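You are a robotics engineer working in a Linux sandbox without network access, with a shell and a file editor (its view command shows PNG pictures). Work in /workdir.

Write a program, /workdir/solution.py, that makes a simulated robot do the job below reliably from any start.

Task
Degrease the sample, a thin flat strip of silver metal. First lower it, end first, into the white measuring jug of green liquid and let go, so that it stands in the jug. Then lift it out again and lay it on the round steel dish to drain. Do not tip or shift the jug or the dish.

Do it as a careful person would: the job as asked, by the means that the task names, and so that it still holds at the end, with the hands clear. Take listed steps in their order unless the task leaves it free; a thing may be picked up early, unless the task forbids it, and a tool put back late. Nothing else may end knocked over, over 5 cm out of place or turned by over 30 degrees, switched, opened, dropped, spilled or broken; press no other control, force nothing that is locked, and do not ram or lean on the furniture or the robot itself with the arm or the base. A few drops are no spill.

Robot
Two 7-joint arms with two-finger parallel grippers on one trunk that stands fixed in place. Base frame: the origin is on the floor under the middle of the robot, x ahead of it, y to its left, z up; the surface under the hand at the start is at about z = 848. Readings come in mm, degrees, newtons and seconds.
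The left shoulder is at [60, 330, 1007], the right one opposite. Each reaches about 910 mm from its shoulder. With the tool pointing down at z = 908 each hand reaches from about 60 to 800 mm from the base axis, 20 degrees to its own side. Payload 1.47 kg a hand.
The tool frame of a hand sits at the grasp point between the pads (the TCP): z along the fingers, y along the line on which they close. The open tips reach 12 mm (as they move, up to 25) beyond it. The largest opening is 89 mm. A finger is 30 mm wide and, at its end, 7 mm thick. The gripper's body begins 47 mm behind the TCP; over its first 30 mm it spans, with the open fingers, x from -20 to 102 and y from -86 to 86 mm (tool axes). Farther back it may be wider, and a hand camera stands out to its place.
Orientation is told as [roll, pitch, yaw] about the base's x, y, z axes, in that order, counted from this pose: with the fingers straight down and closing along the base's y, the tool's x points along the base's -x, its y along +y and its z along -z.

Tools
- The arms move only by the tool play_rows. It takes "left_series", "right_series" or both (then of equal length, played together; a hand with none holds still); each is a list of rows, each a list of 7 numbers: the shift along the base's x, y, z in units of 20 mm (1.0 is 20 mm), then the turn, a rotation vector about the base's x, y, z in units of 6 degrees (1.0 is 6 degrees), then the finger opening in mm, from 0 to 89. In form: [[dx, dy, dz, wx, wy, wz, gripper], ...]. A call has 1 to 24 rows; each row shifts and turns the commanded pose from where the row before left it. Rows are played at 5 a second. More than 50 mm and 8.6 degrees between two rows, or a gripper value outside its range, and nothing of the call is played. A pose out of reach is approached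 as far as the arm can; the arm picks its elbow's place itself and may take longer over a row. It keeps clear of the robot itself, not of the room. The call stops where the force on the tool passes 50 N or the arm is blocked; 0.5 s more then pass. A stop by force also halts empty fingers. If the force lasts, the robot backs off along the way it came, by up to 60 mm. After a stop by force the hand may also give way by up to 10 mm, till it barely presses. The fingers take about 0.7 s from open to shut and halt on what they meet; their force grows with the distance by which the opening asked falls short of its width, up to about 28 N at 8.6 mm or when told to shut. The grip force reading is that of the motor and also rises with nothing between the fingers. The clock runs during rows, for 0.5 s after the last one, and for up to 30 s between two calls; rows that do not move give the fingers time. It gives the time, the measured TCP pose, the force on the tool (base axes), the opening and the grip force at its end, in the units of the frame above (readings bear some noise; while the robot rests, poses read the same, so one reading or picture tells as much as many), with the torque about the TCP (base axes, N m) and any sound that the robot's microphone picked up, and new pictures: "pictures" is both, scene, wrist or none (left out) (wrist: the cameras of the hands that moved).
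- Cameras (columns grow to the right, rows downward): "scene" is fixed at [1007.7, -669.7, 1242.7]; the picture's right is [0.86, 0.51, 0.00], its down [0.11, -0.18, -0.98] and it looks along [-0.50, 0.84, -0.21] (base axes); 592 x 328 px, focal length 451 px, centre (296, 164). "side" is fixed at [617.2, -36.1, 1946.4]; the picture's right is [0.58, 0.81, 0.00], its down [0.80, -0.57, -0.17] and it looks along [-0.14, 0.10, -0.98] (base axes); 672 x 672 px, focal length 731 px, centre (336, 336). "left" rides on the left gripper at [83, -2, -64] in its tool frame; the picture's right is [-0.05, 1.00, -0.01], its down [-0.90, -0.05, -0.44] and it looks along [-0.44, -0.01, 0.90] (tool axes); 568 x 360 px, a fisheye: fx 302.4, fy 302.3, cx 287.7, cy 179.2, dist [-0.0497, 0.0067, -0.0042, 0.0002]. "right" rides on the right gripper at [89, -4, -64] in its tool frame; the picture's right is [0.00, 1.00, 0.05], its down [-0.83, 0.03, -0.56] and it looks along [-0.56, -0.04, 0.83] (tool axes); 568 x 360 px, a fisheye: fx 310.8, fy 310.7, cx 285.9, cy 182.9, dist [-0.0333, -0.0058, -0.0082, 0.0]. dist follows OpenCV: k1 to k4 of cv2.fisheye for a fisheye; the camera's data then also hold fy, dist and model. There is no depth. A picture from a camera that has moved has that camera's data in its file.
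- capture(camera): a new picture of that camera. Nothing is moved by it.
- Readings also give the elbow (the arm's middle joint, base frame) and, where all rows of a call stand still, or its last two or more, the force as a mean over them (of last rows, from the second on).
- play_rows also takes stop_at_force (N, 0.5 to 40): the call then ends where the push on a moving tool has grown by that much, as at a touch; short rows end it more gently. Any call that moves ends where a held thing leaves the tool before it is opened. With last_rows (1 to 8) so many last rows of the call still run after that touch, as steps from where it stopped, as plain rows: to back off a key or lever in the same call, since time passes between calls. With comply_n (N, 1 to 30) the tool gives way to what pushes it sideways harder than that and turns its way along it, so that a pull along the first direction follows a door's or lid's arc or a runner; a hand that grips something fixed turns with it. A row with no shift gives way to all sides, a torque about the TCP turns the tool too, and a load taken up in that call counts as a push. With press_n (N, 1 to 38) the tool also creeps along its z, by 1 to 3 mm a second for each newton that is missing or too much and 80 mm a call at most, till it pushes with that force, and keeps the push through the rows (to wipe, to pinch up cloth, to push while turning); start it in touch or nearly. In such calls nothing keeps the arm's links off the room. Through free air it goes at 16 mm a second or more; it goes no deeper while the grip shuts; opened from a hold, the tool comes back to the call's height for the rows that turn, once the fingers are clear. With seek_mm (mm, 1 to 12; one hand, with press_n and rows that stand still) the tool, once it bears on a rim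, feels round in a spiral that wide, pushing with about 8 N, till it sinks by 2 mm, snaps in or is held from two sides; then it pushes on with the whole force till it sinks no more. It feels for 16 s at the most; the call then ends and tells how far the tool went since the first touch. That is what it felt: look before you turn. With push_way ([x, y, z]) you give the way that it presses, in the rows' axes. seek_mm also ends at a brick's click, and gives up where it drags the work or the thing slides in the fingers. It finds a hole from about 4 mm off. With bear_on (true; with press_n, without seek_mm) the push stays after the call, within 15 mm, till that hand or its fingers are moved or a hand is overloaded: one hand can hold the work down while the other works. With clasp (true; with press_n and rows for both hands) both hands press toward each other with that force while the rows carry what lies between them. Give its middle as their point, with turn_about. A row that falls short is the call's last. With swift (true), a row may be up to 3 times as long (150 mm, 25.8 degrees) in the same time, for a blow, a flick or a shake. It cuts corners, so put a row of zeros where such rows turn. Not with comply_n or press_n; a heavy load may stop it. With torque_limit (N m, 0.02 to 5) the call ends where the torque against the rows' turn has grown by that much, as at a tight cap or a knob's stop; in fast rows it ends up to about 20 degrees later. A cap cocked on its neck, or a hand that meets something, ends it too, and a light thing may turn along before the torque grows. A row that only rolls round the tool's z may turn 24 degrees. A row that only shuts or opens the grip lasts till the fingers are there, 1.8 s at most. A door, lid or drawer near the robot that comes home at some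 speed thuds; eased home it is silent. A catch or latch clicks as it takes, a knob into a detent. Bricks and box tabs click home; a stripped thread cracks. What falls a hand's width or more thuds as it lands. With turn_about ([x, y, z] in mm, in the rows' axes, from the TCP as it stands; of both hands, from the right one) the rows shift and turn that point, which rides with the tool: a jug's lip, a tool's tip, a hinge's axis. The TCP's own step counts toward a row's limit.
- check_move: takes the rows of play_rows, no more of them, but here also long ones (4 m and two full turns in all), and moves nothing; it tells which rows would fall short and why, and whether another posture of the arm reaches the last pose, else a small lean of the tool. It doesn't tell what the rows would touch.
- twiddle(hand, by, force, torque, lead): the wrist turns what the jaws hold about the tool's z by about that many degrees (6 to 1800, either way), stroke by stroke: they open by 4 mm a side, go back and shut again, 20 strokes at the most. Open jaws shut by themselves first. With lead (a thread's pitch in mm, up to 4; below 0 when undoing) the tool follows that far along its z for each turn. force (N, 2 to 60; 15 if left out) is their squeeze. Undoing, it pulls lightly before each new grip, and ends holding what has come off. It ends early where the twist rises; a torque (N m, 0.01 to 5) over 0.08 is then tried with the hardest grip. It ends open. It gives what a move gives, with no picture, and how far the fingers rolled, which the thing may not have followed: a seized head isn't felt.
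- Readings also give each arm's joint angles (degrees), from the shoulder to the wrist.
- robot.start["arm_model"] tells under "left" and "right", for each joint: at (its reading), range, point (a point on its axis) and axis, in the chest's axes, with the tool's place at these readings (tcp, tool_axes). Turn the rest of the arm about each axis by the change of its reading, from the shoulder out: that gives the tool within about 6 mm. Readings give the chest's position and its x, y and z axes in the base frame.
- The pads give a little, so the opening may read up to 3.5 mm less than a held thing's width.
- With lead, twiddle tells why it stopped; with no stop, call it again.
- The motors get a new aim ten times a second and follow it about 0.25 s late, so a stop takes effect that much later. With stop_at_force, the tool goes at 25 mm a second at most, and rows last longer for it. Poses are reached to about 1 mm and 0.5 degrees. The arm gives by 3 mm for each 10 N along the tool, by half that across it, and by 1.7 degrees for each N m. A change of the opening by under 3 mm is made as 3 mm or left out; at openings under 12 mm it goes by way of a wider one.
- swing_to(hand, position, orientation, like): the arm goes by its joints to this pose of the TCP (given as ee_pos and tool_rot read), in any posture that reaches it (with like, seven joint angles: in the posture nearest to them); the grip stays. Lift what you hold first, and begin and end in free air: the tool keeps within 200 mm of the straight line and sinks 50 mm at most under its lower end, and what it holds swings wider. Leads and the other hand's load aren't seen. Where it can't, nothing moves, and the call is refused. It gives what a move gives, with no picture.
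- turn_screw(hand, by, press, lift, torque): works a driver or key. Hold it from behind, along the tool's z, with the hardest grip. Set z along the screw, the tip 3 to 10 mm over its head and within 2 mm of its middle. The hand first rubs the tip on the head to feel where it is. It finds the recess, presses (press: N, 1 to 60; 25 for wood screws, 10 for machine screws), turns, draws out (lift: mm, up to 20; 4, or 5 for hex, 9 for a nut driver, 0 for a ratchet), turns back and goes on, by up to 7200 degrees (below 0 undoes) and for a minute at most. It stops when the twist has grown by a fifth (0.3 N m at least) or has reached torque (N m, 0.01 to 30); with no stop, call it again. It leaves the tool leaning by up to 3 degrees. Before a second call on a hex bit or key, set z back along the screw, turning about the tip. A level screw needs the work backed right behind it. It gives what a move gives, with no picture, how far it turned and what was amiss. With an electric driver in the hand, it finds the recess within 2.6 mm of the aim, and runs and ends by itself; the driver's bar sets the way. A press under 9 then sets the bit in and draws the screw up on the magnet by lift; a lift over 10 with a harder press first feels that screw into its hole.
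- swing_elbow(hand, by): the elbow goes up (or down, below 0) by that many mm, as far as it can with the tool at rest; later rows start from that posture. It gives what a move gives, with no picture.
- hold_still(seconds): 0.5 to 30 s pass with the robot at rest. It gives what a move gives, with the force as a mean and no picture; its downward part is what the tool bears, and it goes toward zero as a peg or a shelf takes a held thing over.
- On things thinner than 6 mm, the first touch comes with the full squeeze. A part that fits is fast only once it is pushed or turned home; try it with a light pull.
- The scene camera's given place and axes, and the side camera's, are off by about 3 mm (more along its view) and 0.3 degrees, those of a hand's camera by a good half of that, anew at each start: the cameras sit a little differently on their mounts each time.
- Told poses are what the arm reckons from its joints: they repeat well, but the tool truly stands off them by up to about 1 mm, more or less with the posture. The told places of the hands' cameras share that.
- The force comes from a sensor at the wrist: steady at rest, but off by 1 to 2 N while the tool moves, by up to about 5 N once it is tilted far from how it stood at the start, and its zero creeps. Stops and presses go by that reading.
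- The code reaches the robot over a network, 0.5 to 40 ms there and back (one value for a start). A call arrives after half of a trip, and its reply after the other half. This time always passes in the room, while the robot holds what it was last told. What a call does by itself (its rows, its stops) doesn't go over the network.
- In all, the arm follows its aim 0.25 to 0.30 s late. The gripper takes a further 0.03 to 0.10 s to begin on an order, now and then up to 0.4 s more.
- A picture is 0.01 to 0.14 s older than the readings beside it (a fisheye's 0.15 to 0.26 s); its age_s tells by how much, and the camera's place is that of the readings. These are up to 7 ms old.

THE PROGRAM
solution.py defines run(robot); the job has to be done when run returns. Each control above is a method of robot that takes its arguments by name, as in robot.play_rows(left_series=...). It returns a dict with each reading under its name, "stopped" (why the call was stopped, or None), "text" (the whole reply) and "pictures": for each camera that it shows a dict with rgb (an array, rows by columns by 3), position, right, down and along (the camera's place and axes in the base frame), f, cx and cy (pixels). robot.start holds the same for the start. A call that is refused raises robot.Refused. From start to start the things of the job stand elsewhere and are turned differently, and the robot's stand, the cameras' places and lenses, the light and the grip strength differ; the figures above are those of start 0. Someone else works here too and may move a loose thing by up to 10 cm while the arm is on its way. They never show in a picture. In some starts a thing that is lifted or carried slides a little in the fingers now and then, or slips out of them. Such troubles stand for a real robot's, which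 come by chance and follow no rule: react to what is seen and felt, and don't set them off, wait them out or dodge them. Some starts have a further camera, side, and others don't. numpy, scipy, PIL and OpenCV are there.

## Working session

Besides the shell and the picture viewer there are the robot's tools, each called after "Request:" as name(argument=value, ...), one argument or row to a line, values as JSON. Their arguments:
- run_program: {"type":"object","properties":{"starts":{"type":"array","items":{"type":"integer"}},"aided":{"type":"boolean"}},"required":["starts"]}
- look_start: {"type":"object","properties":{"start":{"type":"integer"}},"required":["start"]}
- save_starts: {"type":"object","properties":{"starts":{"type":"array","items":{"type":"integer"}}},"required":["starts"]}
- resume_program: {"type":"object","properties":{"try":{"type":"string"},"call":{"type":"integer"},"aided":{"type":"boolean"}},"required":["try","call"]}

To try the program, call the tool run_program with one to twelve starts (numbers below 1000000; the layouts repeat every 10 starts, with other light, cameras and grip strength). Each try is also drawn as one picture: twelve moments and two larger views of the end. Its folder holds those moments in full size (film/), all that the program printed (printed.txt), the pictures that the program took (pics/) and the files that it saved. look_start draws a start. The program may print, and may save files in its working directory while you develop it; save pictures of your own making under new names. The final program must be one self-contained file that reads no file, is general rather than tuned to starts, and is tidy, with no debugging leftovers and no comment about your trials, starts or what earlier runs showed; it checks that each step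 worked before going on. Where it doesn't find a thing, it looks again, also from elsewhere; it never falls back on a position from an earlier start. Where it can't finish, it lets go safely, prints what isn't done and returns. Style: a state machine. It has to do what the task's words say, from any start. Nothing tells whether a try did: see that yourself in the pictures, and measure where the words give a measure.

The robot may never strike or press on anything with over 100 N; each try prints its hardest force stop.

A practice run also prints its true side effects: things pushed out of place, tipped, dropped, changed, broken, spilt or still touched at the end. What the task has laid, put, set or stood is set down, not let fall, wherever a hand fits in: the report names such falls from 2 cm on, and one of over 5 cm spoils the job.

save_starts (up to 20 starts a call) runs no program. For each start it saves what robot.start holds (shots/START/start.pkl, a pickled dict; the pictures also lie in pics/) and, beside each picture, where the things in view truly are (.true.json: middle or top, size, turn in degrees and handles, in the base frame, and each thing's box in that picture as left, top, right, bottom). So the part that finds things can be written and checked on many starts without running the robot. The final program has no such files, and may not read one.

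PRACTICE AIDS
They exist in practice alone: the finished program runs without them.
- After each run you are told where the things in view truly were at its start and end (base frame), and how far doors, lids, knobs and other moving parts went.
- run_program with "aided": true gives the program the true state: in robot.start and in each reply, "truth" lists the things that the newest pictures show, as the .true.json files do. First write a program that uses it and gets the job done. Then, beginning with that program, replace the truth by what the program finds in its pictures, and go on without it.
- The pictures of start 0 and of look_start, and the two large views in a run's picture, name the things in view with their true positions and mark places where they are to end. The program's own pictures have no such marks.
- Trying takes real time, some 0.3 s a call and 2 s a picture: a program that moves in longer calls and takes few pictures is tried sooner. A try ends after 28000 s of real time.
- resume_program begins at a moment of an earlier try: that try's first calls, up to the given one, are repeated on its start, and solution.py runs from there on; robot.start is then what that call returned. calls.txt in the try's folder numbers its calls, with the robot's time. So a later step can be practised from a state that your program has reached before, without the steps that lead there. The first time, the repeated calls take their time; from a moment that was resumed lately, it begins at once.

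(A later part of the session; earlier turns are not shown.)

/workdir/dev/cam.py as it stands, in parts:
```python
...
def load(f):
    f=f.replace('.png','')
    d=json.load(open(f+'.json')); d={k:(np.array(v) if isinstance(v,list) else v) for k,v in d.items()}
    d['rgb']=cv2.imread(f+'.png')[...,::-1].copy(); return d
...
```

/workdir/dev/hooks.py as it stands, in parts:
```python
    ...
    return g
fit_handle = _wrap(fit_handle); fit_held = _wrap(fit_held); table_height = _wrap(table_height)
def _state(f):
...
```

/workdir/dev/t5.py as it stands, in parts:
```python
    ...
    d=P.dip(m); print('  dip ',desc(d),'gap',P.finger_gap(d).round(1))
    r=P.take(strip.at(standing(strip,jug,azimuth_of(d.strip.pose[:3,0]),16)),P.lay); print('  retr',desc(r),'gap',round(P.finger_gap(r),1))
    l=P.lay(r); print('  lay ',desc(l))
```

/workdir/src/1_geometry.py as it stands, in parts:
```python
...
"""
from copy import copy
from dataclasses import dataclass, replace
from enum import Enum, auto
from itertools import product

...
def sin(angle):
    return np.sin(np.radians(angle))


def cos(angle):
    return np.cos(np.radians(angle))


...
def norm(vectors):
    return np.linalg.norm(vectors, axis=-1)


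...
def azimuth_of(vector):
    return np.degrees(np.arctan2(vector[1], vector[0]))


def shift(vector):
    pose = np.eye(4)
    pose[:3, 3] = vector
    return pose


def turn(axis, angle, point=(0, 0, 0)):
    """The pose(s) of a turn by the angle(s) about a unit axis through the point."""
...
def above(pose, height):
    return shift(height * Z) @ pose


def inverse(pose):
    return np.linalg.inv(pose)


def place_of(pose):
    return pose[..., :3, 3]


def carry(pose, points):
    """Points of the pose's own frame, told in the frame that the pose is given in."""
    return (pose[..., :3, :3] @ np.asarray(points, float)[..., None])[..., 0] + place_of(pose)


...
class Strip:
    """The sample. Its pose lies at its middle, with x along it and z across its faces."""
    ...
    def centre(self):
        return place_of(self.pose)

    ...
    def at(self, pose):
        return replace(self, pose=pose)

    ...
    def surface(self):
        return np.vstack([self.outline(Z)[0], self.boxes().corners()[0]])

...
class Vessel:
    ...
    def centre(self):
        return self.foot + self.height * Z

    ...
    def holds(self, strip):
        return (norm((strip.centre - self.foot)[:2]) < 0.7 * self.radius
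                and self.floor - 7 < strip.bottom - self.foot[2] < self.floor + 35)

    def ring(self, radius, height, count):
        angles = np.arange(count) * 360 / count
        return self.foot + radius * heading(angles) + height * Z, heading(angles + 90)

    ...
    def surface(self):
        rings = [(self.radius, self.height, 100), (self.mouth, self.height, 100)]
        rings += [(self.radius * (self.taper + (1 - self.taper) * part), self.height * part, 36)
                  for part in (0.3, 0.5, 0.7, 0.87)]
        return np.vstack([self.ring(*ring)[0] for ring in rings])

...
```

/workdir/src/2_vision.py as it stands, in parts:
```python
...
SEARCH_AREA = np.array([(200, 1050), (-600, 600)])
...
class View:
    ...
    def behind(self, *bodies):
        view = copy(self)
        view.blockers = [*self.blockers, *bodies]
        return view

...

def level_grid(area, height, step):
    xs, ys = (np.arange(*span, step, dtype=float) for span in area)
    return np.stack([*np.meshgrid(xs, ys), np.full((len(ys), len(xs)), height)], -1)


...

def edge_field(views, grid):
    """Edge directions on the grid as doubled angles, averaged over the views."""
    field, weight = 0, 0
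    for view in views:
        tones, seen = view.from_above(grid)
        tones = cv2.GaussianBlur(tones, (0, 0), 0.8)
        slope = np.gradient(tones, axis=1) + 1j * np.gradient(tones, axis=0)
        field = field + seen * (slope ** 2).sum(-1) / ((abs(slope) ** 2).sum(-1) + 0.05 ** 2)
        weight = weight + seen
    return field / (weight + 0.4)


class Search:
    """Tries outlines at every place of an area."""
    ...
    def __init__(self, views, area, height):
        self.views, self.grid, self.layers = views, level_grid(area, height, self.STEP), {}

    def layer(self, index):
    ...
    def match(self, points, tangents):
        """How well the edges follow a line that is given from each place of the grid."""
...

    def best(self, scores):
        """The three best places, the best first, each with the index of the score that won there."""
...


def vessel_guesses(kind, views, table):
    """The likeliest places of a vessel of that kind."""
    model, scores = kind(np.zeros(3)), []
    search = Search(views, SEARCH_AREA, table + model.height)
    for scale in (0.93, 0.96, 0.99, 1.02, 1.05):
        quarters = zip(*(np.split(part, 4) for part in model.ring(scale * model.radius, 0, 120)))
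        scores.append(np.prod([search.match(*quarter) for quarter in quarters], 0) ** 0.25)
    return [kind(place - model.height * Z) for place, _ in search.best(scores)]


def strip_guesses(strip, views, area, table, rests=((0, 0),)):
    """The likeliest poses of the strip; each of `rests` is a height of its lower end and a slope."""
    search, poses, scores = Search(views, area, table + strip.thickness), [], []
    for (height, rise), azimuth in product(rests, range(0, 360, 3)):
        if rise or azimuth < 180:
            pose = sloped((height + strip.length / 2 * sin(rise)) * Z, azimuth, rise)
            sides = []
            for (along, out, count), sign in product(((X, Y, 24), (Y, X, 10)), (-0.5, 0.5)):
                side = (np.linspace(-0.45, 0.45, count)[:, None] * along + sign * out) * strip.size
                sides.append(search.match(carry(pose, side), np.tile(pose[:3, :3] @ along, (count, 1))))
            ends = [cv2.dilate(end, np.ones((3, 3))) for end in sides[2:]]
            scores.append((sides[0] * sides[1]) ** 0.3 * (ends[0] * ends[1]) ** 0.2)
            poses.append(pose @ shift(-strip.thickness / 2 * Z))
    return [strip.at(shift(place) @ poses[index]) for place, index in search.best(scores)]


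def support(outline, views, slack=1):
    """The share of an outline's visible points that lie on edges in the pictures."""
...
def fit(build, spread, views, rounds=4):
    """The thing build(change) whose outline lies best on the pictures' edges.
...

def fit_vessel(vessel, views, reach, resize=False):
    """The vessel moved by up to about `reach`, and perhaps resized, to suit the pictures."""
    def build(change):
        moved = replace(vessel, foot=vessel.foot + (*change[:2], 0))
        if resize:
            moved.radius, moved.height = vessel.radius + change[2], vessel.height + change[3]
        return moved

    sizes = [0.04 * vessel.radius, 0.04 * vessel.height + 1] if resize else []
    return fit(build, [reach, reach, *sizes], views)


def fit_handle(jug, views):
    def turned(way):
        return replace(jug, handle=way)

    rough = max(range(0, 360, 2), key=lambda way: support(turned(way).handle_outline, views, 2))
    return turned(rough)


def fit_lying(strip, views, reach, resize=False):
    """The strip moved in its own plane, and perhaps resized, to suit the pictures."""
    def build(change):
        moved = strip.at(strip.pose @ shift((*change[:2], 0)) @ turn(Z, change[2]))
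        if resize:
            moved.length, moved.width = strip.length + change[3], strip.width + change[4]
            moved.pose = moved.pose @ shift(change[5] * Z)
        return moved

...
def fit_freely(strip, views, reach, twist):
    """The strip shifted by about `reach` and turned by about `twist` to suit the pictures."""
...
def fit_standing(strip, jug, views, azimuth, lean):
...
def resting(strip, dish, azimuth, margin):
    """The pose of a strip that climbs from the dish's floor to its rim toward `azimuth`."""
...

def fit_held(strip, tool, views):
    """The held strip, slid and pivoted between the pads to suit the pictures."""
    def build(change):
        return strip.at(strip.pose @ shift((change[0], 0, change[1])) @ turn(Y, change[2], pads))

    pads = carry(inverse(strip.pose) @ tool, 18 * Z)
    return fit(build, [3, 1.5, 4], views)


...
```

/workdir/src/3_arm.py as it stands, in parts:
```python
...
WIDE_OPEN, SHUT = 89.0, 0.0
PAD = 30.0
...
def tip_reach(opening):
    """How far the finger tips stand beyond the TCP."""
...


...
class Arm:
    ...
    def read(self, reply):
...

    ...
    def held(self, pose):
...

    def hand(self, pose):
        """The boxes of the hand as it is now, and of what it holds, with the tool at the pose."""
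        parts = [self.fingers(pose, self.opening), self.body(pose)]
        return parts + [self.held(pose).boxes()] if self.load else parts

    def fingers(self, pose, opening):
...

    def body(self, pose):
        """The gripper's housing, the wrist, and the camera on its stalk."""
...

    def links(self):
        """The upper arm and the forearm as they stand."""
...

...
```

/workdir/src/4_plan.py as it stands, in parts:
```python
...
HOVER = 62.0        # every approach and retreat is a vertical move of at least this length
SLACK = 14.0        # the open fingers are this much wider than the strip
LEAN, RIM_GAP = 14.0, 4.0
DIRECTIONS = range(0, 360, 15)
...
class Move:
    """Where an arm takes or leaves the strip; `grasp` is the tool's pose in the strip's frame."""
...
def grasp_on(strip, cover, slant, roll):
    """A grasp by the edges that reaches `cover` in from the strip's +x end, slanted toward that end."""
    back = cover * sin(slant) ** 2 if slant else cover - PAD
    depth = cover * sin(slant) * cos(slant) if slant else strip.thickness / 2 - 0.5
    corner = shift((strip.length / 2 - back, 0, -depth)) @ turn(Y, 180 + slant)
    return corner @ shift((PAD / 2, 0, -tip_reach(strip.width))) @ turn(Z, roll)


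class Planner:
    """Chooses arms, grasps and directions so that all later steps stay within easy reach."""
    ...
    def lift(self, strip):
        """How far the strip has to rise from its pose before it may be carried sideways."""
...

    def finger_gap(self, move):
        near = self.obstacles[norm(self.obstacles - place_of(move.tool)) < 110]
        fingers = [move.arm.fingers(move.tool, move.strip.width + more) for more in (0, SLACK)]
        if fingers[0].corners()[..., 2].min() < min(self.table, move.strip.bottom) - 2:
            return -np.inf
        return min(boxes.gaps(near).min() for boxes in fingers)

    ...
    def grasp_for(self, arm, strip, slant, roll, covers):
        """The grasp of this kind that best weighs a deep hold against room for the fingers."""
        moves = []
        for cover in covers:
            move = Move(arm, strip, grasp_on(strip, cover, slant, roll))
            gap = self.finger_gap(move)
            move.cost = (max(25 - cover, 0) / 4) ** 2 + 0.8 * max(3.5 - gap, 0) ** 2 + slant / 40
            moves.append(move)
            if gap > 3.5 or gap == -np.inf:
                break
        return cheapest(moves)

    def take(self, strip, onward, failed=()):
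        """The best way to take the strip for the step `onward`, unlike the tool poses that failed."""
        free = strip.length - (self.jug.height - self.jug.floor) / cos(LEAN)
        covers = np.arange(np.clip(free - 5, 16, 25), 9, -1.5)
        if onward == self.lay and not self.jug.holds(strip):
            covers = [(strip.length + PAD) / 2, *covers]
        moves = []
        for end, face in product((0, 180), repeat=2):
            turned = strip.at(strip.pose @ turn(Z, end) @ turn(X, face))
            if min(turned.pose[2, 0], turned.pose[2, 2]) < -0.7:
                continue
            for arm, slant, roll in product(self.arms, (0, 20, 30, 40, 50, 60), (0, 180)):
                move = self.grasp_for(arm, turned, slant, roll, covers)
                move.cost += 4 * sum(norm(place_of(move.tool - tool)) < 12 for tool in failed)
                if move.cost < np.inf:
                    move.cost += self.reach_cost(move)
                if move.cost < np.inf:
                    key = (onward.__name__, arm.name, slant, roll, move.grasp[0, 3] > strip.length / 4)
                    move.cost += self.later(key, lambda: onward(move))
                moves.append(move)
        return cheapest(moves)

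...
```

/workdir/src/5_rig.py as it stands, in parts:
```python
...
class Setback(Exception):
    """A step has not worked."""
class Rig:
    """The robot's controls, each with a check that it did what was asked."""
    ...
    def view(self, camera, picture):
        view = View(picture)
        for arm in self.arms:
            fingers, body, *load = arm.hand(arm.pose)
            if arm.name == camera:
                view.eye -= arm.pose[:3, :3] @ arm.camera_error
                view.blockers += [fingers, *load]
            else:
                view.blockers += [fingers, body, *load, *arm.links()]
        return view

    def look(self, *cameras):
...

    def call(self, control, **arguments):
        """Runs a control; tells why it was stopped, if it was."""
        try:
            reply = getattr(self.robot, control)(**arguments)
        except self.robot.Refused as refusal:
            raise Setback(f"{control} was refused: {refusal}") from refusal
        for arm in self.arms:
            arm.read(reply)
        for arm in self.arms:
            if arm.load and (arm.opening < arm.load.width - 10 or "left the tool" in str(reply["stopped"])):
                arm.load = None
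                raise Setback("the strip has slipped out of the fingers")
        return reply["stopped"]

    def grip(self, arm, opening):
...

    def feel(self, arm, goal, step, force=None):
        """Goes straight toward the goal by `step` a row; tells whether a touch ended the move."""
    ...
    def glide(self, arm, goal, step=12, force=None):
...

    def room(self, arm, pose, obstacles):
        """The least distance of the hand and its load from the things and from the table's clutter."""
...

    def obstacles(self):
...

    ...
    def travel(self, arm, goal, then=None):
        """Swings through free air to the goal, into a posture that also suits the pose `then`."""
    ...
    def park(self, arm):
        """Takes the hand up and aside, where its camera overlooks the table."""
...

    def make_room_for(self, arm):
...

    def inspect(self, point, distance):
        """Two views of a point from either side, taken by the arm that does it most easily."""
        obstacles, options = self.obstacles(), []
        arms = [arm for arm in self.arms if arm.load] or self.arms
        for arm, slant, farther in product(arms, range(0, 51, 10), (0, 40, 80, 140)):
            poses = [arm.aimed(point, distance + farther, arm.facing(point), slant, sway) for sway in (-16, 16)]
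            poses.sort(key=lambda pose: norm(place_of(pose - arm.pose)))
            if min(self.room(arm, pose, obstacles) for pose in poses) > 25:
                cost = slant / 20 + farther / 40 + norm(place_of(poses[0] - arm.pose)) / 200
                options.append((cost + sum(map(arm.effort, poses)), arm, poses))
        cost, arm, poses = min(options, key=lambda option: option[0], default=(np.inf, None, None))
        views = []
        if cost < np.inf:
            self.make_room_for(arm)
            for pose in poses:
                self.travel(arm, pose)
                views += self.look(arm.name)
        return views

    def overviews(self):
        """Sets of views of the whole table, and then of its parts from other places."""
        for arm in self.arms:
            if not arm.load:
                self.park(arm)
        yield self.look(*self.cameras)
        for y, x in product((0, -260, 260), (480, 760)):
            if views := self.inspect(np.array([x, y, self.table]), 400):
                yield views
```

```bash
cd /workdir && python - <<'E'
p='src/2_vision.py'; s=open(p).read()
a=s.index('def level_grid'); b=s.index('def edge_field')
s=s[:a]+s[b:]
s=s.replace('''        self.views, self.grid, self.layers = views, level_grid(area, height, self.STEP), {}
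''','''        xs, ys = np.meshgrid(*(np.arange(*span, self.STEP, dtype=float) for span in area))
        self.views, self.grid, self.layers = views, np.stack([xs, ys, np.full_like(xs, height)], -1), {}
''')
a=s.index('def vessel_guesses'); b=s.index('def strip_guesses')
s=s[:a]+'''def vessel_guesses(kind, views, table):
    """The likeliest places of a vessel of that kind on a table of roughly that height."""
    model, scores = kind(np.zeros(3)), []
    search = Search(views, SEARCH_AREA, table + model.height)
    rims = list(product(model.radius * np.arange(0.93, 1.06, 0.03), range(-16, 17, 8)))
    for rim in rims:
        quarters = zip(*(np.split(part, 4) for part in model.ring(*rim, 96)))
        scores.append(np.prod([search.match(*quarter) for quarter in quarters], 0) ** 0.25)
    return [kind(place + (rims[index][1] - model.height) * Z) for place, index in search.best(scores)]


'''+s[b:]
a=s.index('def fit_vessel'); b=s.index('def fit_handle')
s=s[:a]+'''def fit_vessel(vessel, views, reach, rise):
    """The vessel moved by about `reach`, raised by about `rise` and scaled to suit the pictures."""
    def build(change):
        scale = 1 + change[3]
        return replace(vessel, foot=vessel.foot + change[:3], radius=scale * vessel.radius,
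                       height=scale * vessel.height, floor=scale * vessel.floor)

    return fit(build, [reach, reach, rise, 0.025], views)


'''+s[b:]
a=s.index('def fit_held')
s=s[:a]+'''def fit_held(strip, tool, own_view, other_views):
    """The held strip, slid and pivoted between the pads to suit the pictures."""
    def build(change):
        return strip.at(strip.pose @ turn(Y, change[2], pads) @ shift((change[0], 0, change[1])))

    def fitted(rough):
        return fit(lambda change: build(rough + change), [4, 2, 4], [own_view])

    def merit(held, slack):
        return support(held.outline, [own_view], slack) + support(held.outline, other_views, 2)

    pads = carry(inverse(strip.pose) @ tool, 18 * Z) * X
    pivots = sorted(range(-120, 31, 5), key=lambda pivot: merit(build(pivot * Z), 4))
    return max((fitted(pivot * Z) for pivot in (0, *pivots[-3:])), key=lambda held: merit(held, 0))


def strip_candidates(guess, jug, dish, views):
    """Groups of fitted poses of the strip near the guess, the likelier ways to rest first."""
    def best_of(options, pose_of):
        return max(options, key=lambda option: support(guess.at(pose_of(*option)).outline, views, 3))

    area, table = guess.centre[:2, None] + (-170, 170), jug.foot[2]
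    likely = [fit_lying(flat, views, 3) for flat in strip_guesses(guess, views, area, table)]
    if norm((jug.foot - guess.centre)[:2]) < 150:
        ways = product(range(0, 360, 5), range(8, 34, 6))
        likely.append(fit_standing(guess, jug, views, *best_of(ways, partial(standing, guess, jug))))
    if dish.holds(guess):
        azimuth = azimuth_of(guess.pose[:3, 0] * guess.pose[2, 0])
        way = best_of(product([azimuth], range(0, 25, 3)), partial(resting, guess, dish))
        likely.append(fit_freely(guess.at(resting(guess, dish, *way)), views, 2, 1.5))
    yield likely
    rests = [*product([0], range(7, 64, 7)), *product([dish.floor], (13, 19)),
             *product((30, dish.height, jug.height), [0])]
    yield [fit_freely(raised, views, 3, 4) for raised in strip_guesses(guess, views, area, table, rests)]


'''
s=s.replace('''        moved = strip.at(strip.pose @ shift((*change[:2], 0)) @ turn(Z, change[2]))
''','''        moved = strip.at(strip.pose @ shift((*change[:2], 0)) @ turn(Z, change[2]))
''')
open(p,'w').write(s)

p='src/1_geometry.py'; s=open(p).read()
s=s.replace('from itertools','from functools import partial\nfrom itertools').replace('from copy','from contextlib import suppress\nfrom copy')
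open(p,'w').write(s)

p='src/4_plan.py'; s=open(p).read()
s=s.replace('LEAN, RIM_GAP = 14.0, 4.0','LEAN, RIM_GAP = 10.0, 3.0')
s=s.replace('''    back = cover * sin(slant) ** 2 if slant else cover - PAD
    depth = cover * sin(slant) * cos(slant) if slant else strip.thickness / 2 - 0.5
''','''    if slant:
        back, depth = cover * sin(slant) ** 2, cover * sin(slant) * cos(slant)
    else:
        back, depth = cover - PAD, strip.thickness / 2 + (3 if strip.tilt > 45 else -0.5)
''')
s=s.replace('''            move.cost = (max(25 - cover, 0) / 4) ** 2 + 0.8 * max(3.5 - gap, 0) ** 2 + slant / 40
            moves.append(move)
            if gap > 3.5 or gap == -np.inf:''','''            move.cost = (max(PAD - cover, 0) / 5) ** 2 + max(3 - gap, 0) ** 2 + slant / 40
            moves.append(move)
            if gap > 3 or gap == -np.inf:''')
s=s.replace('''        free = strip.length - (self.jug.height - self.jug.floor) / cos(LEAN)
        covers = np.arange(np.clip(free - 5, 16, 25), 9, -1.5)
''','''        covers = np.arange(PAD if onward == self.lay else self.dip_cover(strip), 9, -1.5)
''')
s=s.replace('''    def finger_gap(self, move):''','''    def dip_cover(self, strip):
        """How much of the strip's end the fingers may cover and still stay above the jug's rim."""
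        return np.clip(strip.length - (self.jug.height - self.jug.floor) / cos(LEAN) - 6, 16, PAD)

    def finger_gap(self, move):''')
open(p,'w').write(s)

p='src/3_arm.py'; s=open(p).read()
s=s.replace('''    def hand(self, pose):''','''    def cover(self):
        """How much of the held strip's length lies between the pads."""
        line = carry(self.load.pose, np.arange(-self.load.length / 2, self.load.length / 2)[:, None] * X)
        return np.sum((abs(line[:, 0]) < PAD / 2) & (line[:, 2] < tip_reach(self.opening) + 2))

    def hand(self, pose):''')
open(p,'w').write(s)

p='src/5_rig.py'; s=open(p).read()
s=s.replace('''            fingers, body, *load = arm.hand(arm.pose)
            if arm.name == camera:
                view.eye -= arm.pose[:3, :3] @ arm.camera_error
                view.blockers += [fingers, *load]
            else:
                view.blockers += [fingers, body, *load, *arm.links()]
''','''            view.blockers.append(arm.fingers(arm.pose, arm.opening))
            if arm.name == camera:
                view.eye -= arm.pose[:3, :3] @ arm.camera_error
            else:
                view.blockers += [arm.body(arm.pose), *arm.links()]
''')
s=s.replace('''    def call(self, control''','''    def past_load(self, views):
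        return [view.behind(*(arm.held(arm.pose) for arm in self.arms if arm.load)) for view in views]

    def call(self, control''')
s=s.replace("views += self.look(arm.name)","views += self.past_load(self.look(arm.name))").replace("yield self.look(*self.cameras)","yield self.past_load(self.look(*self.cameras))")
open(p,'w').write(s)
E
cat > src/6_job.py <<'E'
# ---------------------------------------------------------------------------- the job

SURE, STILL_THERE = 0.6, 0.5    # shares of an outline that have to show in the pictures
MOST_SETBACKS, MOST_STATES = 14, 120


class State(Enum):
    SURVEY = auto()
    FIND_VESSELS = auto()
    FIND_STRIP = auto()
    TAKE = auto()
    CHECK_HOLD = auto()
    DIP = auto()
    LAY = auto()
    RECOVER = auto()
    FINISH = auto()
    END = auto()


class Job:
    """The state machine. Each state is a method that returns the next state or raises a Setback."""

    def __init__(self, robot):
        self.rig = Rig(robot)
        self.arm = self.rig.arms[0]
        self.jug = self.dish = self.planner = self.strip = None
        self.overview = []
        self.free_place = None      # where the strip last lay on the table
        self.left_in = None         # the kind of vessel in which it was last let go on purpose
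        self.dipped = self.laid = False
        self.failed_grasps = []

    def run(self):
        state, setbacks = State.SURVEY, 0
        for _ in range(MOST_STATES):
            try:
                state = getattr(self, state.name.lower())()
            except Setback as setback:
                print(f"{state.name}: {setback}")
                setbacks += 1
                state = State.RECOVER if setbacks <= MOST_SETBACKS else State.FINISH
            if state is State.END:
                return
        self.finish()

    # The states

    def survey(self):
        self.overview = self.rig.first_views + next(self.rig.overviews())
        return State.FIND_VESSELS

    def find_vessels(self):
        if not self.jug:
            self.jug = self.find_vessel(Jug, 8)
            self.rig.table = self.jug.foot[2]
            self.note_things()
        self.dish = self.dish or self.find_vessel(Dish, 1.5)
        self.level(self.rig.table)
        return State.CHECK_HOLD if self.arm.load else State.FIND_STRIP

    def find_strip(self):
        found = next(filter(None, map(self.strip_near, self.strip_places())), None)
        if not found:
            print("The strip is nowhere to be seen.")
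            return State.FINISH
        self.strip = found
        self.note_things()
        if self.jug.holds(found):
            self.dipped = self.left_in is Jug
        elif self.dish.holds(found):
            self.laid = self.left_in is Dish
        else:
            self.dipped = False
        return State.FINISH if self.laid else State.TAKE

    def take(self):
        onward = self.planner.lay if self.dipped else self.planner.dip
        move = self.planner.take(self.strip, onward, self.failed_grasps)
        if move.cost == np.inf:
            raise Setback("no hand can take the strip where it is")
        rig, arm, self.arm = self.rig, move.arm, move.arm
        self.approach(move)
        self.failed_grasps.append(move.tool)
        on_table = move.strip.tilt < 3 and move.strip.bottom < rig.table + 8
        if rig.feel(arm, above(move.tool, -7 if on_table else 0), 1.5, force=3):
            rig.glide(arm, above(arm.pose, 2.6))
        rig.grip(arm, SHUT)
        if abs(arm.opening - move.strip.width + 1) > 3.5:
            raise Setback("the fingers have not closed on the strip's edges")
        self.failed_grasps.clear()
        arm.load, self.left_in = move.strip.at(inverse(move.grasp)), None
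        if on_table:
            self.free_place = arm.held(arm.pose)
            self.level(self.free_place.bottom)
        self.note_things()
        clear = above(arm.pose, self.planner.lift(move.strip))
        rig.glide(arm, above(arm.pose, 12), 3)
        rig.glide(arm, clear, 10)
        return State.CHECK_HOLD

    def check_hold(self):
        self.measure_hold()
        if self.strip.tilt > 45 and self.arm.cover() < self.planner.dip_cover(self.strip) - 4:
            self.dipped = False
        return State.LAY if self.dipped else State.DIP

    def dip(self):
        move = self.planner.dip(self.hold())
        if move.cost == np.inf:
            raise Setback("the strip can't be stood in the jug as it is held")
        return self.set_down(move, Jug)

    def lay(self):
        move = self.planner.lay(self.hold())
        if move.cost == np.inf:
            self.dipped = False
            raise Setback("the strip can't be laid on the dish as it is held")
        return self.set_down(move, Dish)

    def recover(self):
        arm, self.overview = self.arm, []
        if not arm.load and arm.order == SHUT:
            self.rig.grip(arm, self.strip.width + SLACK)
        if self.planner and self.rig.room(arm, arm.pose, self.rig.obstacles()) < 12:
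            self.rig.glide(arm, above(arm.pose, self.planner.lift(arm.held(arm.pose)) if arm.load else HOVER))
        self.check_vessels(self.rig.look(*self.rig.cameras))
        return State.FIND_VESSELS

    def finish(self):
        rig, arm = self.rig, self.arm
        with suppress(Setback):
            if arm.load and self.free_place:
                rig.travel(arm, above(self.free_place.pose @ self.hold().grasp, HOVER))
        with suppress(Setback):
            if arm.load:
                rig.feel(arm, above(arm.pose, rig.table - 10 - arm.held(arm.pose).bottom), 2, force=3)
                self.let_go()
        for each in rig.arms:
            with suppress(Setback):
                rig.park(each)
        if self.laid:
            print("Done: the strip has stood in the jug and now lies on the dish.")
        else:
            print("Not done:" + ("" if self.dipped else " standing the strip in the jug, and"),
                  "laying the strip on the dish.")
        return State.END

    # What the states share

    def note_things(self):
        self.rig.things = [thing for thing in (self.jug, self.dish, None if self.arm.load else self.strip) if thing]

    def past_vessels(self, views):
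        return [view.behind(self.jug, self.dish) for view in views]

    def level(self, table):
        """Takes over a better height of the table; the rims stay where they were seen."""
        self.rig.table = table
        for vessel in (self.jug, self.dish):
            vessel.height, vessel.foot[2] = vessel.centre[2] - table, table
        self.planner = Planner(self.rig.arms, self.jug, self.dish)
        self.note_things()

    def overviews(self):
        if self.overview:
            yield self.overview
        yield from self.rig.overviews()

    def find_vessel(self, kind, doubt):
        """Looks closely at the likely places of a vessel; the table's height is known to about `doubt`."""
        for overview in self.overviews():
            for guess in vessel_guesses(kind, overview, self.rig.table):
                views = self.rig.inspect(guess.centre, 130 + 1.5 * guess.radius)
                found = fit_vessel(guess, views, 6, 6)
                found.foot[2] = np.clip(found.foot[2], self.rig.table - 2 * doubt, self.rig.table + 2 * doubt)
                found = fit_vessel(found, views, 2, min(doubt, 3))
                if support(found.outline, views) > SURE:
                    return fit_handle(found, views + overview) if kind is Jug else found
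        raise Setback(f"the {kind.__name__.lower()} is nowhere to be seen")

    def check_vessels(self, views):
        views = self.rig.past_load(views)
        for name, vessel in (("jug", self.jug), ("dish", self.dish)):
            if vessel and support(vessel.outline, views, 2) < STILL_THERE:
                setattr(self, name, None)
                raise Setback(f"the {name} is no longer where it was")

    def strip_places(self):
        if self.strip:
            yield self.strip
        for overview in self.overviews():
            model = self.strip or Strip(np.eye(4))
            yield from strip_guesses(model, self.past_vessels(overview), SEARCH_AREA, self.rig.table)[:2]

    def strip_near(self, guess):
        views = self.past_vessels(self.rig.inspect(guess.centre + 40 * sin(guess.tilt) * Z, 210))
        for group in strip_candidates(guess, self.jug, self.dish, views) if views else ():
            found = max(group, key=lambda strip: support(strip.outline, views), default=guess)
            if not self.strip:
                found = fit_lying(found, views, 2, resize=True)
            if support(found.outline, views) > SURE:
                return found
        return None

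    def approach(self, move):
        """Brings the open fingers down to just over the grasp, watching the strip on the way."""
        rig, arm = self.rig, move.arm
        rig.make_room_for(arm)
        rig.grip(arm, move.strip.width + SLACK)
        rig.travel(arm, above(move.tool, HOVER), move.tool)
        for height in (32, 9):
            if rig.feel(arm, above(move.tool, height), 3, force=5):
                self.failed_grasps.append(move.tool)
                raise Setback("something is in the fingers' way")
            views = self.past_vessels(rig.look(arm.name))
            seen = fit_lying(move.strip, views, 2)
            if support(seen.outline, views) < STILL_THERE or norm(seen.centre - move.strip.centre) > 5:
                raise Setback("the strip is no longer where it was")

    def hold(self):
        return Move(self.arm, self.strip, inverse(self.arm.load.pose))

    def measure_hold(self):
        """Looks how the strip sits in the fingers; tells how far that is from what was believed."""
        arm = self.arm
        views = self.rig.look(arm.name, *(name for name in self.rig.cameras if name != arm.name))
        believed = arm.held(arm.pose)
        self.strip = fit_held(believed, arm.pose, views[0], self.past_vessels(views[1:]))
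        support(self.strip.outline, views)
        arm.load = self.strip.at(inverse(arm.pose) @ self.strip.pose)
        self.check_vessels(views)
        return norm(self.strip.surface() - believed.surface()).max()

    def set_down(self, move, kind):
        """Carries the strip over the vessel, lowers it till it bears, lets go and withdraws."""
        rig, arm = self.rig, self.arm
        rig.travel(arm, above(move.tool, self.jug.centre[2] + 25 - move.strip.bottom), move.tool)
        if self.measure_hold() > 9:
            raise Setback("the strip has slid in the fingers")
        move.grasp = self.hold().grasp
        rig.glide(arm, above(move.tool, place_of(arm.pose - move.tool)[2]), 4)
        rig.glide(arm, above(move.tool, 20), 4, force=5)
        if not rig.feel(arm, above(move.tool, -10), 1.5, force=2.5):
            raise Setback("the strip has found no support")
        self.left_in = kind
        self.let_go()
        return State.FIND_STRIP

    def let_go(self):
        arm = self.arm
        self.strip, arm.load = arm.held(arm.pose), None
        self.note_things()
        self.rig.grip(arm, self.strip.width + SLACK)
        self.rig.glide(arm, above(arm.pose, HOVER), 8)


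def run(robot):
    Job(robot).run()
E
sed -i 's/fit_handle = _wrap(fit_handle); fit_held = _wrap(fit_held); table_height = _wrap(table_height)/fit_handle = _wrap(fit_handle)/' dev/hooks.py
bash dev/build.sh dev; python -c "import solution"; cd dev; export OMP_NUM_THREADS=1; sed -i 's/,16)),P.lay/,12)),P.lay/' t5.py; (python t5.py 0 5 > o1 2>&1 &  python t5.py 5 10 > o2 2>&1; wait); cat o1 o2 | grep -v pick | cut -c1-150
```

```text
0 time 5.6
  dip  left cost 5.0 slant -0 roll 180 gx 59 az -30 rise 80.0 tooltilt 80 strain 0.1 q [ 37.  33.  -4. 120.   4. -54.   0.] gap 6.0
  retr left cost 3.2 slant 50 roll 180 gx 64 az -30 rise 78.0 tooltilt 28 strain 0.0 q [34. 25. -2. 92. -1. 36.  3.] gap 2.6
  lay  left cost 0.9 slant 50 roll 180 gx 64 az 120 rise 18.6 tooltilt 31 strain 0.1 q [  1.  40.  11.  77.  24.  46. 114.]
1 time 5.9
  dip  left cost 4.5 slant -0 roll 180 gx 59 az -45 rise 80.0 tooltilt 80 strain 0.0 q [ 39.  40.   1. 106.  -7. -47.   3.] gap 6.0
  retr right cost 2.7 slant 60 roll 0 gx 63 az -45 rise 78.0 tooltilt 18 strain 0.0 q [  19.   14.    2.   98.  -19.   61. -105.] gap 3.6
  lay  right cost 0.7 slant 60 roll 0 gx 63 az -150 rise 18.6 tooltilt 41 strain 0.0 q [35. 34. -4. 96.  0.  8.  3.]
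2 time 5.6
  dip  left cost 4.4 slant -0 roll 180 gx 59 az -15 rise 80.0 tooltilt 80 strain 0.1 q [ 34.  37.  -8. 112.  15. -49.  -3.] gap 6.0
  retr left cost 2.5 slant -0 roll 180 gx 58 az -15 rise 78.0 tooltilt 78 strain 0.1 q [ 34.  37.  -9. 110.  15. -45.  -3.] gap 3.9
  lay  left cost 0.4 slant -0 roll 180 gx 58 az -30 rise 16.1 tooltilt 16 strain 0.0 q [ 14.  17.   4. 108.   4.  39. -15.]
3 time 2.9
  dip  right cost 4.3 slant -0 roll 180 gx 59 az 15 rise 80.0 tooltilt 80 strain 0.1 q [ -1.  42.   7. 103. -14. -44.   3.] gap 6.0
  retr right cost 2.5 slant -0 roll 180 gx 58 az 15 rise 78.0 tooltilt 78 strain 0.1 q [ -2.  42.   8. 101. -14. -41.   3.] gap 3.9
  lay  right cost 0.4 slant -0 roll 180 gx 58 az 15 rise 16.1 tooltilt 16 strain 0.0 q [24. 30. -4. 88.  0. 46.  6.]
4 time 1.8
  dip  right cost 13.0 slant -0 roll 180 gx 59 az 0 rise 80.0 tooltilt 80 strain 0.1 q [ 35.  55. -23.  84.  30. -33.  -3.] gap 6.0
  retr right cost 11.0 slant 30 roll 0 gx 63 az 0 rise 78.0 tooltilt 48 strain 0.2 q [  11.   44.    3.   71.  -34.   21. -141.] gap 2.3
  lay  right cost 7.1 slant 30 roll 0 gx 63 az -150 rise -8.9 tooltilt 39 strain 1.6 q [30. 64.  0. 46. -0. 31.  0.]
5 time 3.0
  dip  right cost 7.8 slant -0 roll 180 gx 59 az 45 rise 80.0 tooltilt 80 strain 0.1 q [ 16.  49.   8.  89. -36. -41.  18.] gap 6.0
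  retr right cost 5.8 slant 30 roll 0 gx 63 az 45 rise 78.0 tooltilt 48 strain 0.2 q [ 30.  38.   1.  81.  36.  18. 135.] gap 2.4
  lay  right cost 2.7 slant 30 roll 0 gx 63 az -165 rise -8.9 tooltilt 39 strain 0.0 q [24. 49. -5. 74. -3. 18.  9.]
6 time 4.4
  dip  left cost 4.5 slant -0 roll 180 gx 59 az -45 rise 80.0 tooltilt 80 strain 0.0 q [ 41.  51.   3.  86.  -3. -37.   0.] gap 6.0
  retr right cost 2.7 slant 60 roll 0 gx 63 az -45 rise 78.0 tooltilt 18 strain 0.0 q [  20.   18.   -6.   94.  -16.   59. -114.] gap 3.6
  lay  right cost 0.7 slant 60 roll 0 gx 63 az -165 rise 18.6 tooltilt 41 strain 0.0 q [29. 44. -8. 80. -5. 16. 15.]
7 time 4.6
  dip  left cost 4.9 slant -0 roll 180 gx 59 az -30 rise 80.0 tooltilt 80 strain 0.1 q [ 50.  49.  -9.  92.  19. -40.  -6.] gap 6.0
  retr right cost 3.0 slant 60 roll 0 gx 63 az -30 rise 78.0 tooltilt 18 strain 0.1 q [  17.   26.    3.   84.  -18.   59. -123.] gap 3.5
  lay  right cost 0.7 slant 60 roll 0 gx 63 az -150 rise 18.6 tooltilt 41 strain 0.0 q [ 46.  43. -10.  82.  -1.  14.  12.]
8 time 1.1
  dip  left cost 7.7 slant -0 roll 180 gx 59 az 0 rise 80.0 tooltilt 80 strain 0.9 q [ 60.  76. -68.  55. -19.   9.  87.] gap 6.0
  retr right cost 3.3 slant 20 roll 180 gx 61 az 0 rise 78.0 tooltilt 58 strain 0.1 q [ 44.  45. -36.  84.  -3.   3.  33.] gap 1.8
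  lay  right cost 0.3 slant 20 roll 180 gx 61 az 150 rise 15.1 tooltilt 5 strain 0.0 q [  38.   29.    2.   85.   -6.   65. -108.]
9 time 5.9
  dip  left cost 5.1 slant -0 roll 180 gx 59 az -30 rise 80.0 tooltilt 80 strain 0.1 q [ 25.  27.   2. 133.  -3. -60.   0.] gap 6.0
  retr left cost 3.1 slant 50 roll 180 gx 64 az -30 rise 78.0 tooltilt 28 strain 0.0 q [ 29.  14.  -0. 107.   2.  31.  -3.] gap 2.6
  lay  left cost 0.8 slant 50 roll 180 gx 64 az 120 rise 18.6 tooltilt 31 strain 0.1 q [-22.  29.  18.  95.  28.  48.  96.]
```

Request:
run_program(
  starts=[130,131,132,133,134,135,136,137,138,139],
  aided=true,
)

```text
start 130: the program ran to its end; ended at 382 s after 331 calls; force stops 0; side effects: none; picture: runs/009_start130/film.png
truly, at the start (base frame, mm): marked flat bar middle [425.0, -7.0, 851.0], turned -1.0 degrees; measuring jug middle [638.0, -18.0, 903.0], turned 27.0 degrees; steel parts dish middle [794.0, 87.0, 869.0], turned 111.0 degrees; sanding block middle [570.0, -299.0, 863.0], turned -78.0 degrees
truly, at the end (base frame, mm): marked flat bar middle [787.0, 95.0, 880.0], turned -61.0 degrees; measuring jug middle [638.0, -18.0, 903.0], turned 27.0 degrees; steel parts dish middle [794.0, 87.0, 869.0], turned 111.0 degrees; sanding block middle [570.0, -299.0, 863.0], turned -78.0 degrees

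start 131: the program ran to its end; ended at 301 s after 216 calls; force stops 0; side effects: none; picture: runs/009_start131/film.png
truly, at the start (base frame, mm): marked flat bar middle [389.0, -45.0, 854.0], turned 72.0 degrees; measuring jug middle [614.0, -153.0, 906.0], turned 3.0 degrees; steel parts dish middle [748.0, 98.0, 872.0], turned -62.0 degrees
truly, at the end (base frame, mm): marked flat bar middle [734.0, 94.0, 884.0], turned -147.0 degrees; measuring jug middle [614.0, -153.0, 906.0], turned 3.0 degrees; steel parts dish middle [748.0, 98.0, 872.0], turned -62.0 degrees

start 132: the program ran to its end; ended at 157 s after 108 calls; force stops 0; side effects: none; picture: runs/009_start132/film.png
truly, at the start (base frame, mm): marked flat bar middle [357.0, -94.0, 855.0], turned 26.0 degrees; measuring jug middle [721.0, 56.0, 908.0], turned -26.0 degrees; steel parts dish middle [575.0, 172.0, 873.0], turned -21.0 degrees; sanding block middle [562.0, -245.0, 867.0], turned 0.0 degrees
truly, at the end (base frame, mm): marked flat bar middle [590.0, 163.0, 885.0], turned -30.0 degrees; measuring jug middle [722.0, 56.0, 908.0], turned -26.0 degrees; steel parts dish middle [575.0, 172.0, 873.0], turned -21.0 degrees; sanding block middle [562.0, -245.0, 867.0], turned 0.0 degrees

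start 133: the program ran to its end; ended at 505 s after 403 calls; force stops 0; side effects: none; picture: runs/009_start133/film.png
truly, at the start (base frame, mm): marked flat bar middle [443.0, -157.0, 857.0], turned -42.0 degrees; measuring jug middle [799.0, -232.0, 909.0], turned -35.0 degrees; steel parts dish middle [626.0, -108.0, 875.0], turned -77.0 degrees
truly, at the end (base frame, mm): marked flat bar middle [805.0, -188.0, 928.0], turned -71.0 degrees; measuring jug middle [818.0, -217.0, 909.0], turned -9.0 degrees; steel parts dish middle [626.0, -108.0, 875.0], turned -77.0 degrees
truly, parts that move: lift table pump handle turns from 0 (shut) to 40 (open) degrees: 0 at the start, 0 to 0 on the way, 0 at the end

start 134: the program ran to its end; ended at 723 s after 573 calls; force stops 0; side effects: none; picture: runs/009_start134/film.png
truly, at the start (base frame, mm): marked flat bar middle [536.0, -274.0, 853.0], turned 52.0 degrees; measuring jug middle [842.0, -142.0, 905.0], turned 35.0 degrees; steel parts dish middle [833.0, 115.0, 871.0], turned -155.0 degrees
truly, at the end (base frame, mm): marked flat bar middle [856.0, -152.0, 921.0], turned 1.0 degrees; measuring jug middle [850.0, -142.0, 905.0], turned 32.0 degrees; steel parts dish middle [833.0, 115.0, 871.0], turned -155.0 degrees
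truly, parts that move: lift table pump handle turns from 0 (shut) to 40 (open) degrees: 0 at the start, 0 to 0 on the way, 0 at the end

start 135: the program ran to its end; ended at 151 s after 208 calls; force stops 0; side effects: none; picture: runs/009_start135/film.png
truly, at the start (base frame, mm): marked flat bar middle [601.0, -205.0, 851.0], turned -53.0 degrees; measuring jug middle [729.0, 66.0, 903.0], turned 48.0 degrees; steel parts dish middle [852.0, -44.0, 869.0], turned 177.0 degrees
truly, at the end (base frame, mm): marked flat bar middle [523.0, -170.0, 851.0], turned -53.0 degrees; measuring jug middle [729.0, 66.0, 903.0], turned 48.0 degrees; steel parts dish middle [852.0, -44.0, 869.0], turned 177.0 degrees

start 136: the program ran to its end; ended at 1075 s after 808 calls; force stops 0; side effects: none; picture: runs/009_start136/film.png
truly, at the start (base frame, mm): marked flat bar middle [422.0, -134.0, 852.0], turned -147.0 degrees; measuring jug middle [645.0, -226.0, 904.0], turned -51.0 degrees; steel parts dish middle [853.0, -7.0, 870.0], turned -33.0 degrees
truly, at the end (base frame, mm): marked flat bar middle [656.0, -236.0, 921.0], turned 131.0 degrees; measuring jug middle [650.0, -229.0, 904.0], turned -50.0 degrees; steel parts dish middle [853.0, -7.0, 870.0], turned -33.0 degrees

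start 137: the program ran to its end; ended at 167 s after 114 calls; force stops 0; side effects: none; picture: runs/009_start137/film.png
truly, at the start (base frame, mm): marked flat bar middle [482.0, -85.0, 849.0], turned 175.0 degrees; measuring jug middle [650.0, -162.0, 901.0], turned -125.0 degrees; steel parts dish middle [740.0, 180.0, 867.0], turned -174.0 degrees; sanding block middle [553.0, -254.0, 861.0], turned -92.0 degrees
truly, at the end (base frame, mm): marked flat bar middle [731.0, 174.0, 878.0], turned -150.0 degrees; measuring jug middle [651.0, -162.0, 901.0], turned -125.0 degrees; steel parts dish middle [740.0, 180.0, 867.0], turned -174.0 degrees; sanding block middle [553.0, -254.0, 861.0], turned -92.0 degrees

start 138: the program ran to its end; ended at 224 s after 179 calls; force stops 0; side effects: none; picture: runs/009_start138/film.png
truly, at the start (base frame, mm): marked flat bar middle [732.0, 144.0, 861.0], turned -151.0 degrees; measuring jug middle [788.0, -86.0, 914.0], turned 143.0 degrees; steel parts dish middle [606.0, 11.0, 879.0], turned -49.0 degrees; wire brush middle [581.0, 180.0, 879.0], turned -161.0 degrees
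truly, at the end (base frame, mm): marked flat bar middle [606.0, -7.0, 892.0], turned -90.0 degrees; measuring jug middle [788.0, -86.0, 914.0], turned 143.0 degrees; steel parts dish middle [606.0, 11.0, 879.0], turned -49.0 degrees; lift table pump handle middle [279.0, -407.0, 795.0], turned to 0.0 degrees (shut 0.0, open 40.0)
truly, parts that move: lift table pump handle turns from 0 (shut) to 40 (open) degrees: 0 at the start, 0 to 0 on the way, 0 at the end

start 139: the program ran to its end; ended at 390 s after 360 calls; force stops 0; side effects: none; picture: runs/009_start139/film.png
truly, at the start (base frame, mm): marked flat bar middle [509.0, -116.0, 849.0], turned -145.0 degrees; measuring jug middle [614.0, 33.0, 901.0], turned -24.0 degrees; steel parts dish middle [736.0, 262.0, 867.0], turned 0.0 degrees
truly, at the end (base frame, mm):
```

```bash
cd /workdir && cat > dev/ev.sh <<'E'
#!/bin/bash
# events: setbacks with the call number before them
for f in /workdir/runs/$1*/printed.txt; do echo "--- $(basename $(dirname $f)) $(grep -o 'g39.9/[0-9.]*' $f | head -1)"; awk '/^    #/{n=$1} /^[A-Z_]+:|^END|^Done|^Not|^The|Error|!!/{print n, substr($0,1,130)}' $f | head -${2:-14}; done
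E
bash dev/ev.sh 009
```

```text
--- 009_start130 
#81 TAKE: the strip is no longer where it was
#98 TAKE: the strip is no longer where it was
#114 TAKE: the strip is no longer where it was
#131 TAKE: the strip is no longer where it was
#147 TAKE: the strip is no longer where it was
#163 TAKE: the strip is no longer where it was
#180 TAKE: the strip is no longer where it was
#196 TAKE: the strip is no longer where it was
#212 TAKE: the strip is no longer where it was
#229 TAKE: the strip is no longer where it was
#245 TAKE: the strip is no longer where it was
#261 TAKE: the strip is no longer where it was
#295 LAY: the strip has slid in the fingers
#331 Done: the strip has stood in the jug and now lies on the dish.
--- 009_start131 
#49 DIP: the strip has slipped out of the fingers
#75 TAKE: the strip has slipped out of the fingers
#102 TAKE: the strip has slipped out of the fingers
#181 LAY: the strip has slid in the fingers
#216 Done: the strip has stood in the jug and now lies on the dish.
#216 END 216 calls 301.4 s cpu 71
--- 009_start132 
#108 Done: the strip has stood in the jug and now lies on the dish.
#108 END 108 calls 157.0 s cpu 36
--- 009_start133 
#39 TAKE: the strip has slipped out of the fingers
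#115 LAY: the strip has slid in the fingers
#165 TAKE: the strip has slipped out of the fingers
#180    !! moved jug [798.0, -232.0, 909.0] -> [802.0, -232.0, 909.0]
#182 TAKE: the strip is no longer where it was
#233 TAKE: no hand can take the strip where it is
#241    !! moved jug [803.0, -232.0, 909.0] -> [818.0, -217.0, 909.0]
#244 TAKE: no hand can take the strip where it is
#244 RECOVER: the jug is no longer where it was
#274 TAKE: no hand can take the strip where it is
#286 TAKE: no hand can take the strip where it is
#297 TAKE: no hand can take the strip where it is
#312 TAKE: no hand can take the strip where it is
#347 TAKE: the strip is no longer where it was
--- 009_start134 
#30 TAKE: the strip is no longer where it was
#66 DIP: the strip has slid in the fingers
#98 TAKE: no hand can take the strip where it is
#142    !! moved jug [842.0, -142.0, 905.0] -> [844.0, -142.0, 905.0]
#181    !! moved jug [844.0, -142.0, 905.0] -> [846.0, -142.0, 905.0]
#228 TAKE: no hand can take the strip where it is
#272    !! moved jug [846.0, -142.0, 905.0] -> [849.0, -142.0, 905.0]
#334 TAKE: no hand can take the strip where it is
#363 TAKE: no hand can take the strip where it is
#389 TAKE: no hand can take the strip where it is
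#416 TAKE: no hand can take the strip where it is
#445 TAKE: no hand can take the strip where it is
#474 TAKE: no hand can take the strip where it is
#502 TAKE: no hand can take the strip where it is
--- 009_start135 
#37 TAKE: the strip is no longer where it was
#66 DIP: the strip can't be stood in the jug as it is held
#66 DIP: the strip can't be stood in the jug as it is held
#66 DIP: the strip can't be stood in the jug as it is held
#66 DIP: the strip can't be stood in the jug as it is held
#66 DIP: the strip can't be stood in the jug as it is held
#66 DIP: the strip can't be stood in the jug as it is held
#66 DIP: the strip can't be stood in the jug as it is held
#66 DIP: the strip can't be stood in the jug as it is held
#66 DIP: the strip can't be stood in the jug as it is held
#66 DIP: the strip can't be stood in the jug as it is held
#66 DIP: the strip can't be stood in the jug as it is held
#66 DIP: the strip can't be stood in the jug as it is held
#66 DIP: the strip can't be stood in the jug as it is held
--- 009_start136 
#43 TAKE: the strip has slipped out of the fingers
#82 DIP: the strip has slid in the fingers
#139 LAY: the strip has slid in the fingers
#139 LAY: the strip can't be laid on the dish as it is held
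#496 TAKE: the strip has slipped out of the fingers
#580 TAKE: no hand can take the strip where it is
#606 TAKE: the strip has slipped out of the fingers
#673 TAKE: the strip is no longer where it was
#693 TAKE: the strip is no longer where it was
#719 TAKE: the fingers have not closed on the strip's edges
#735 TAKE: the strip is no longer where it was
#752 TAKE: the strip is no longer where it was
#769 TAKE: the strip is no longer where it was
#786 TAKE: the strip is no longer where it was
--- 009_start137 
#114 Done: the strip has stood in the jug and now lies on the dish.
#114 END 114 calls 167.3 s cpu 34
--- 009_start138 
#43 DIP: there is no free way for the arm
#61 DIP: the strip has slipped out of the fingers
#142 LAY: the strip has slid in the fingers
#179 Done: the strip has stood in the jug and now lies on the dish.
#179 END 179 calls 223.7 s cpu 40
--- 009_start139 
#98 DIP: the strip has slid in the fingers
#120 DIP: the strip has slid in the fingers
#142 DIP: the strip has slid in the fingers
#208    !! moved jug [613.0, 33.0, 901.0] -> [615.0, 33.0, 901.0]
#238 LAY: swing_to was refused: it found no way there; nothing moved
#238 LAY: a pose is out of reach
#238 LAY: a pose is out of reach
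#238 LAY: a pose is out of reach
#238 LAY: a pose is out of reach
#238 LAY: a pose is out of reach
#238 LAY: a pose is out of reach
#238 LAY: a pose is out of reach
#238 LAY: a pose is out of reach
#238 LAY: a pose is out of reach
```

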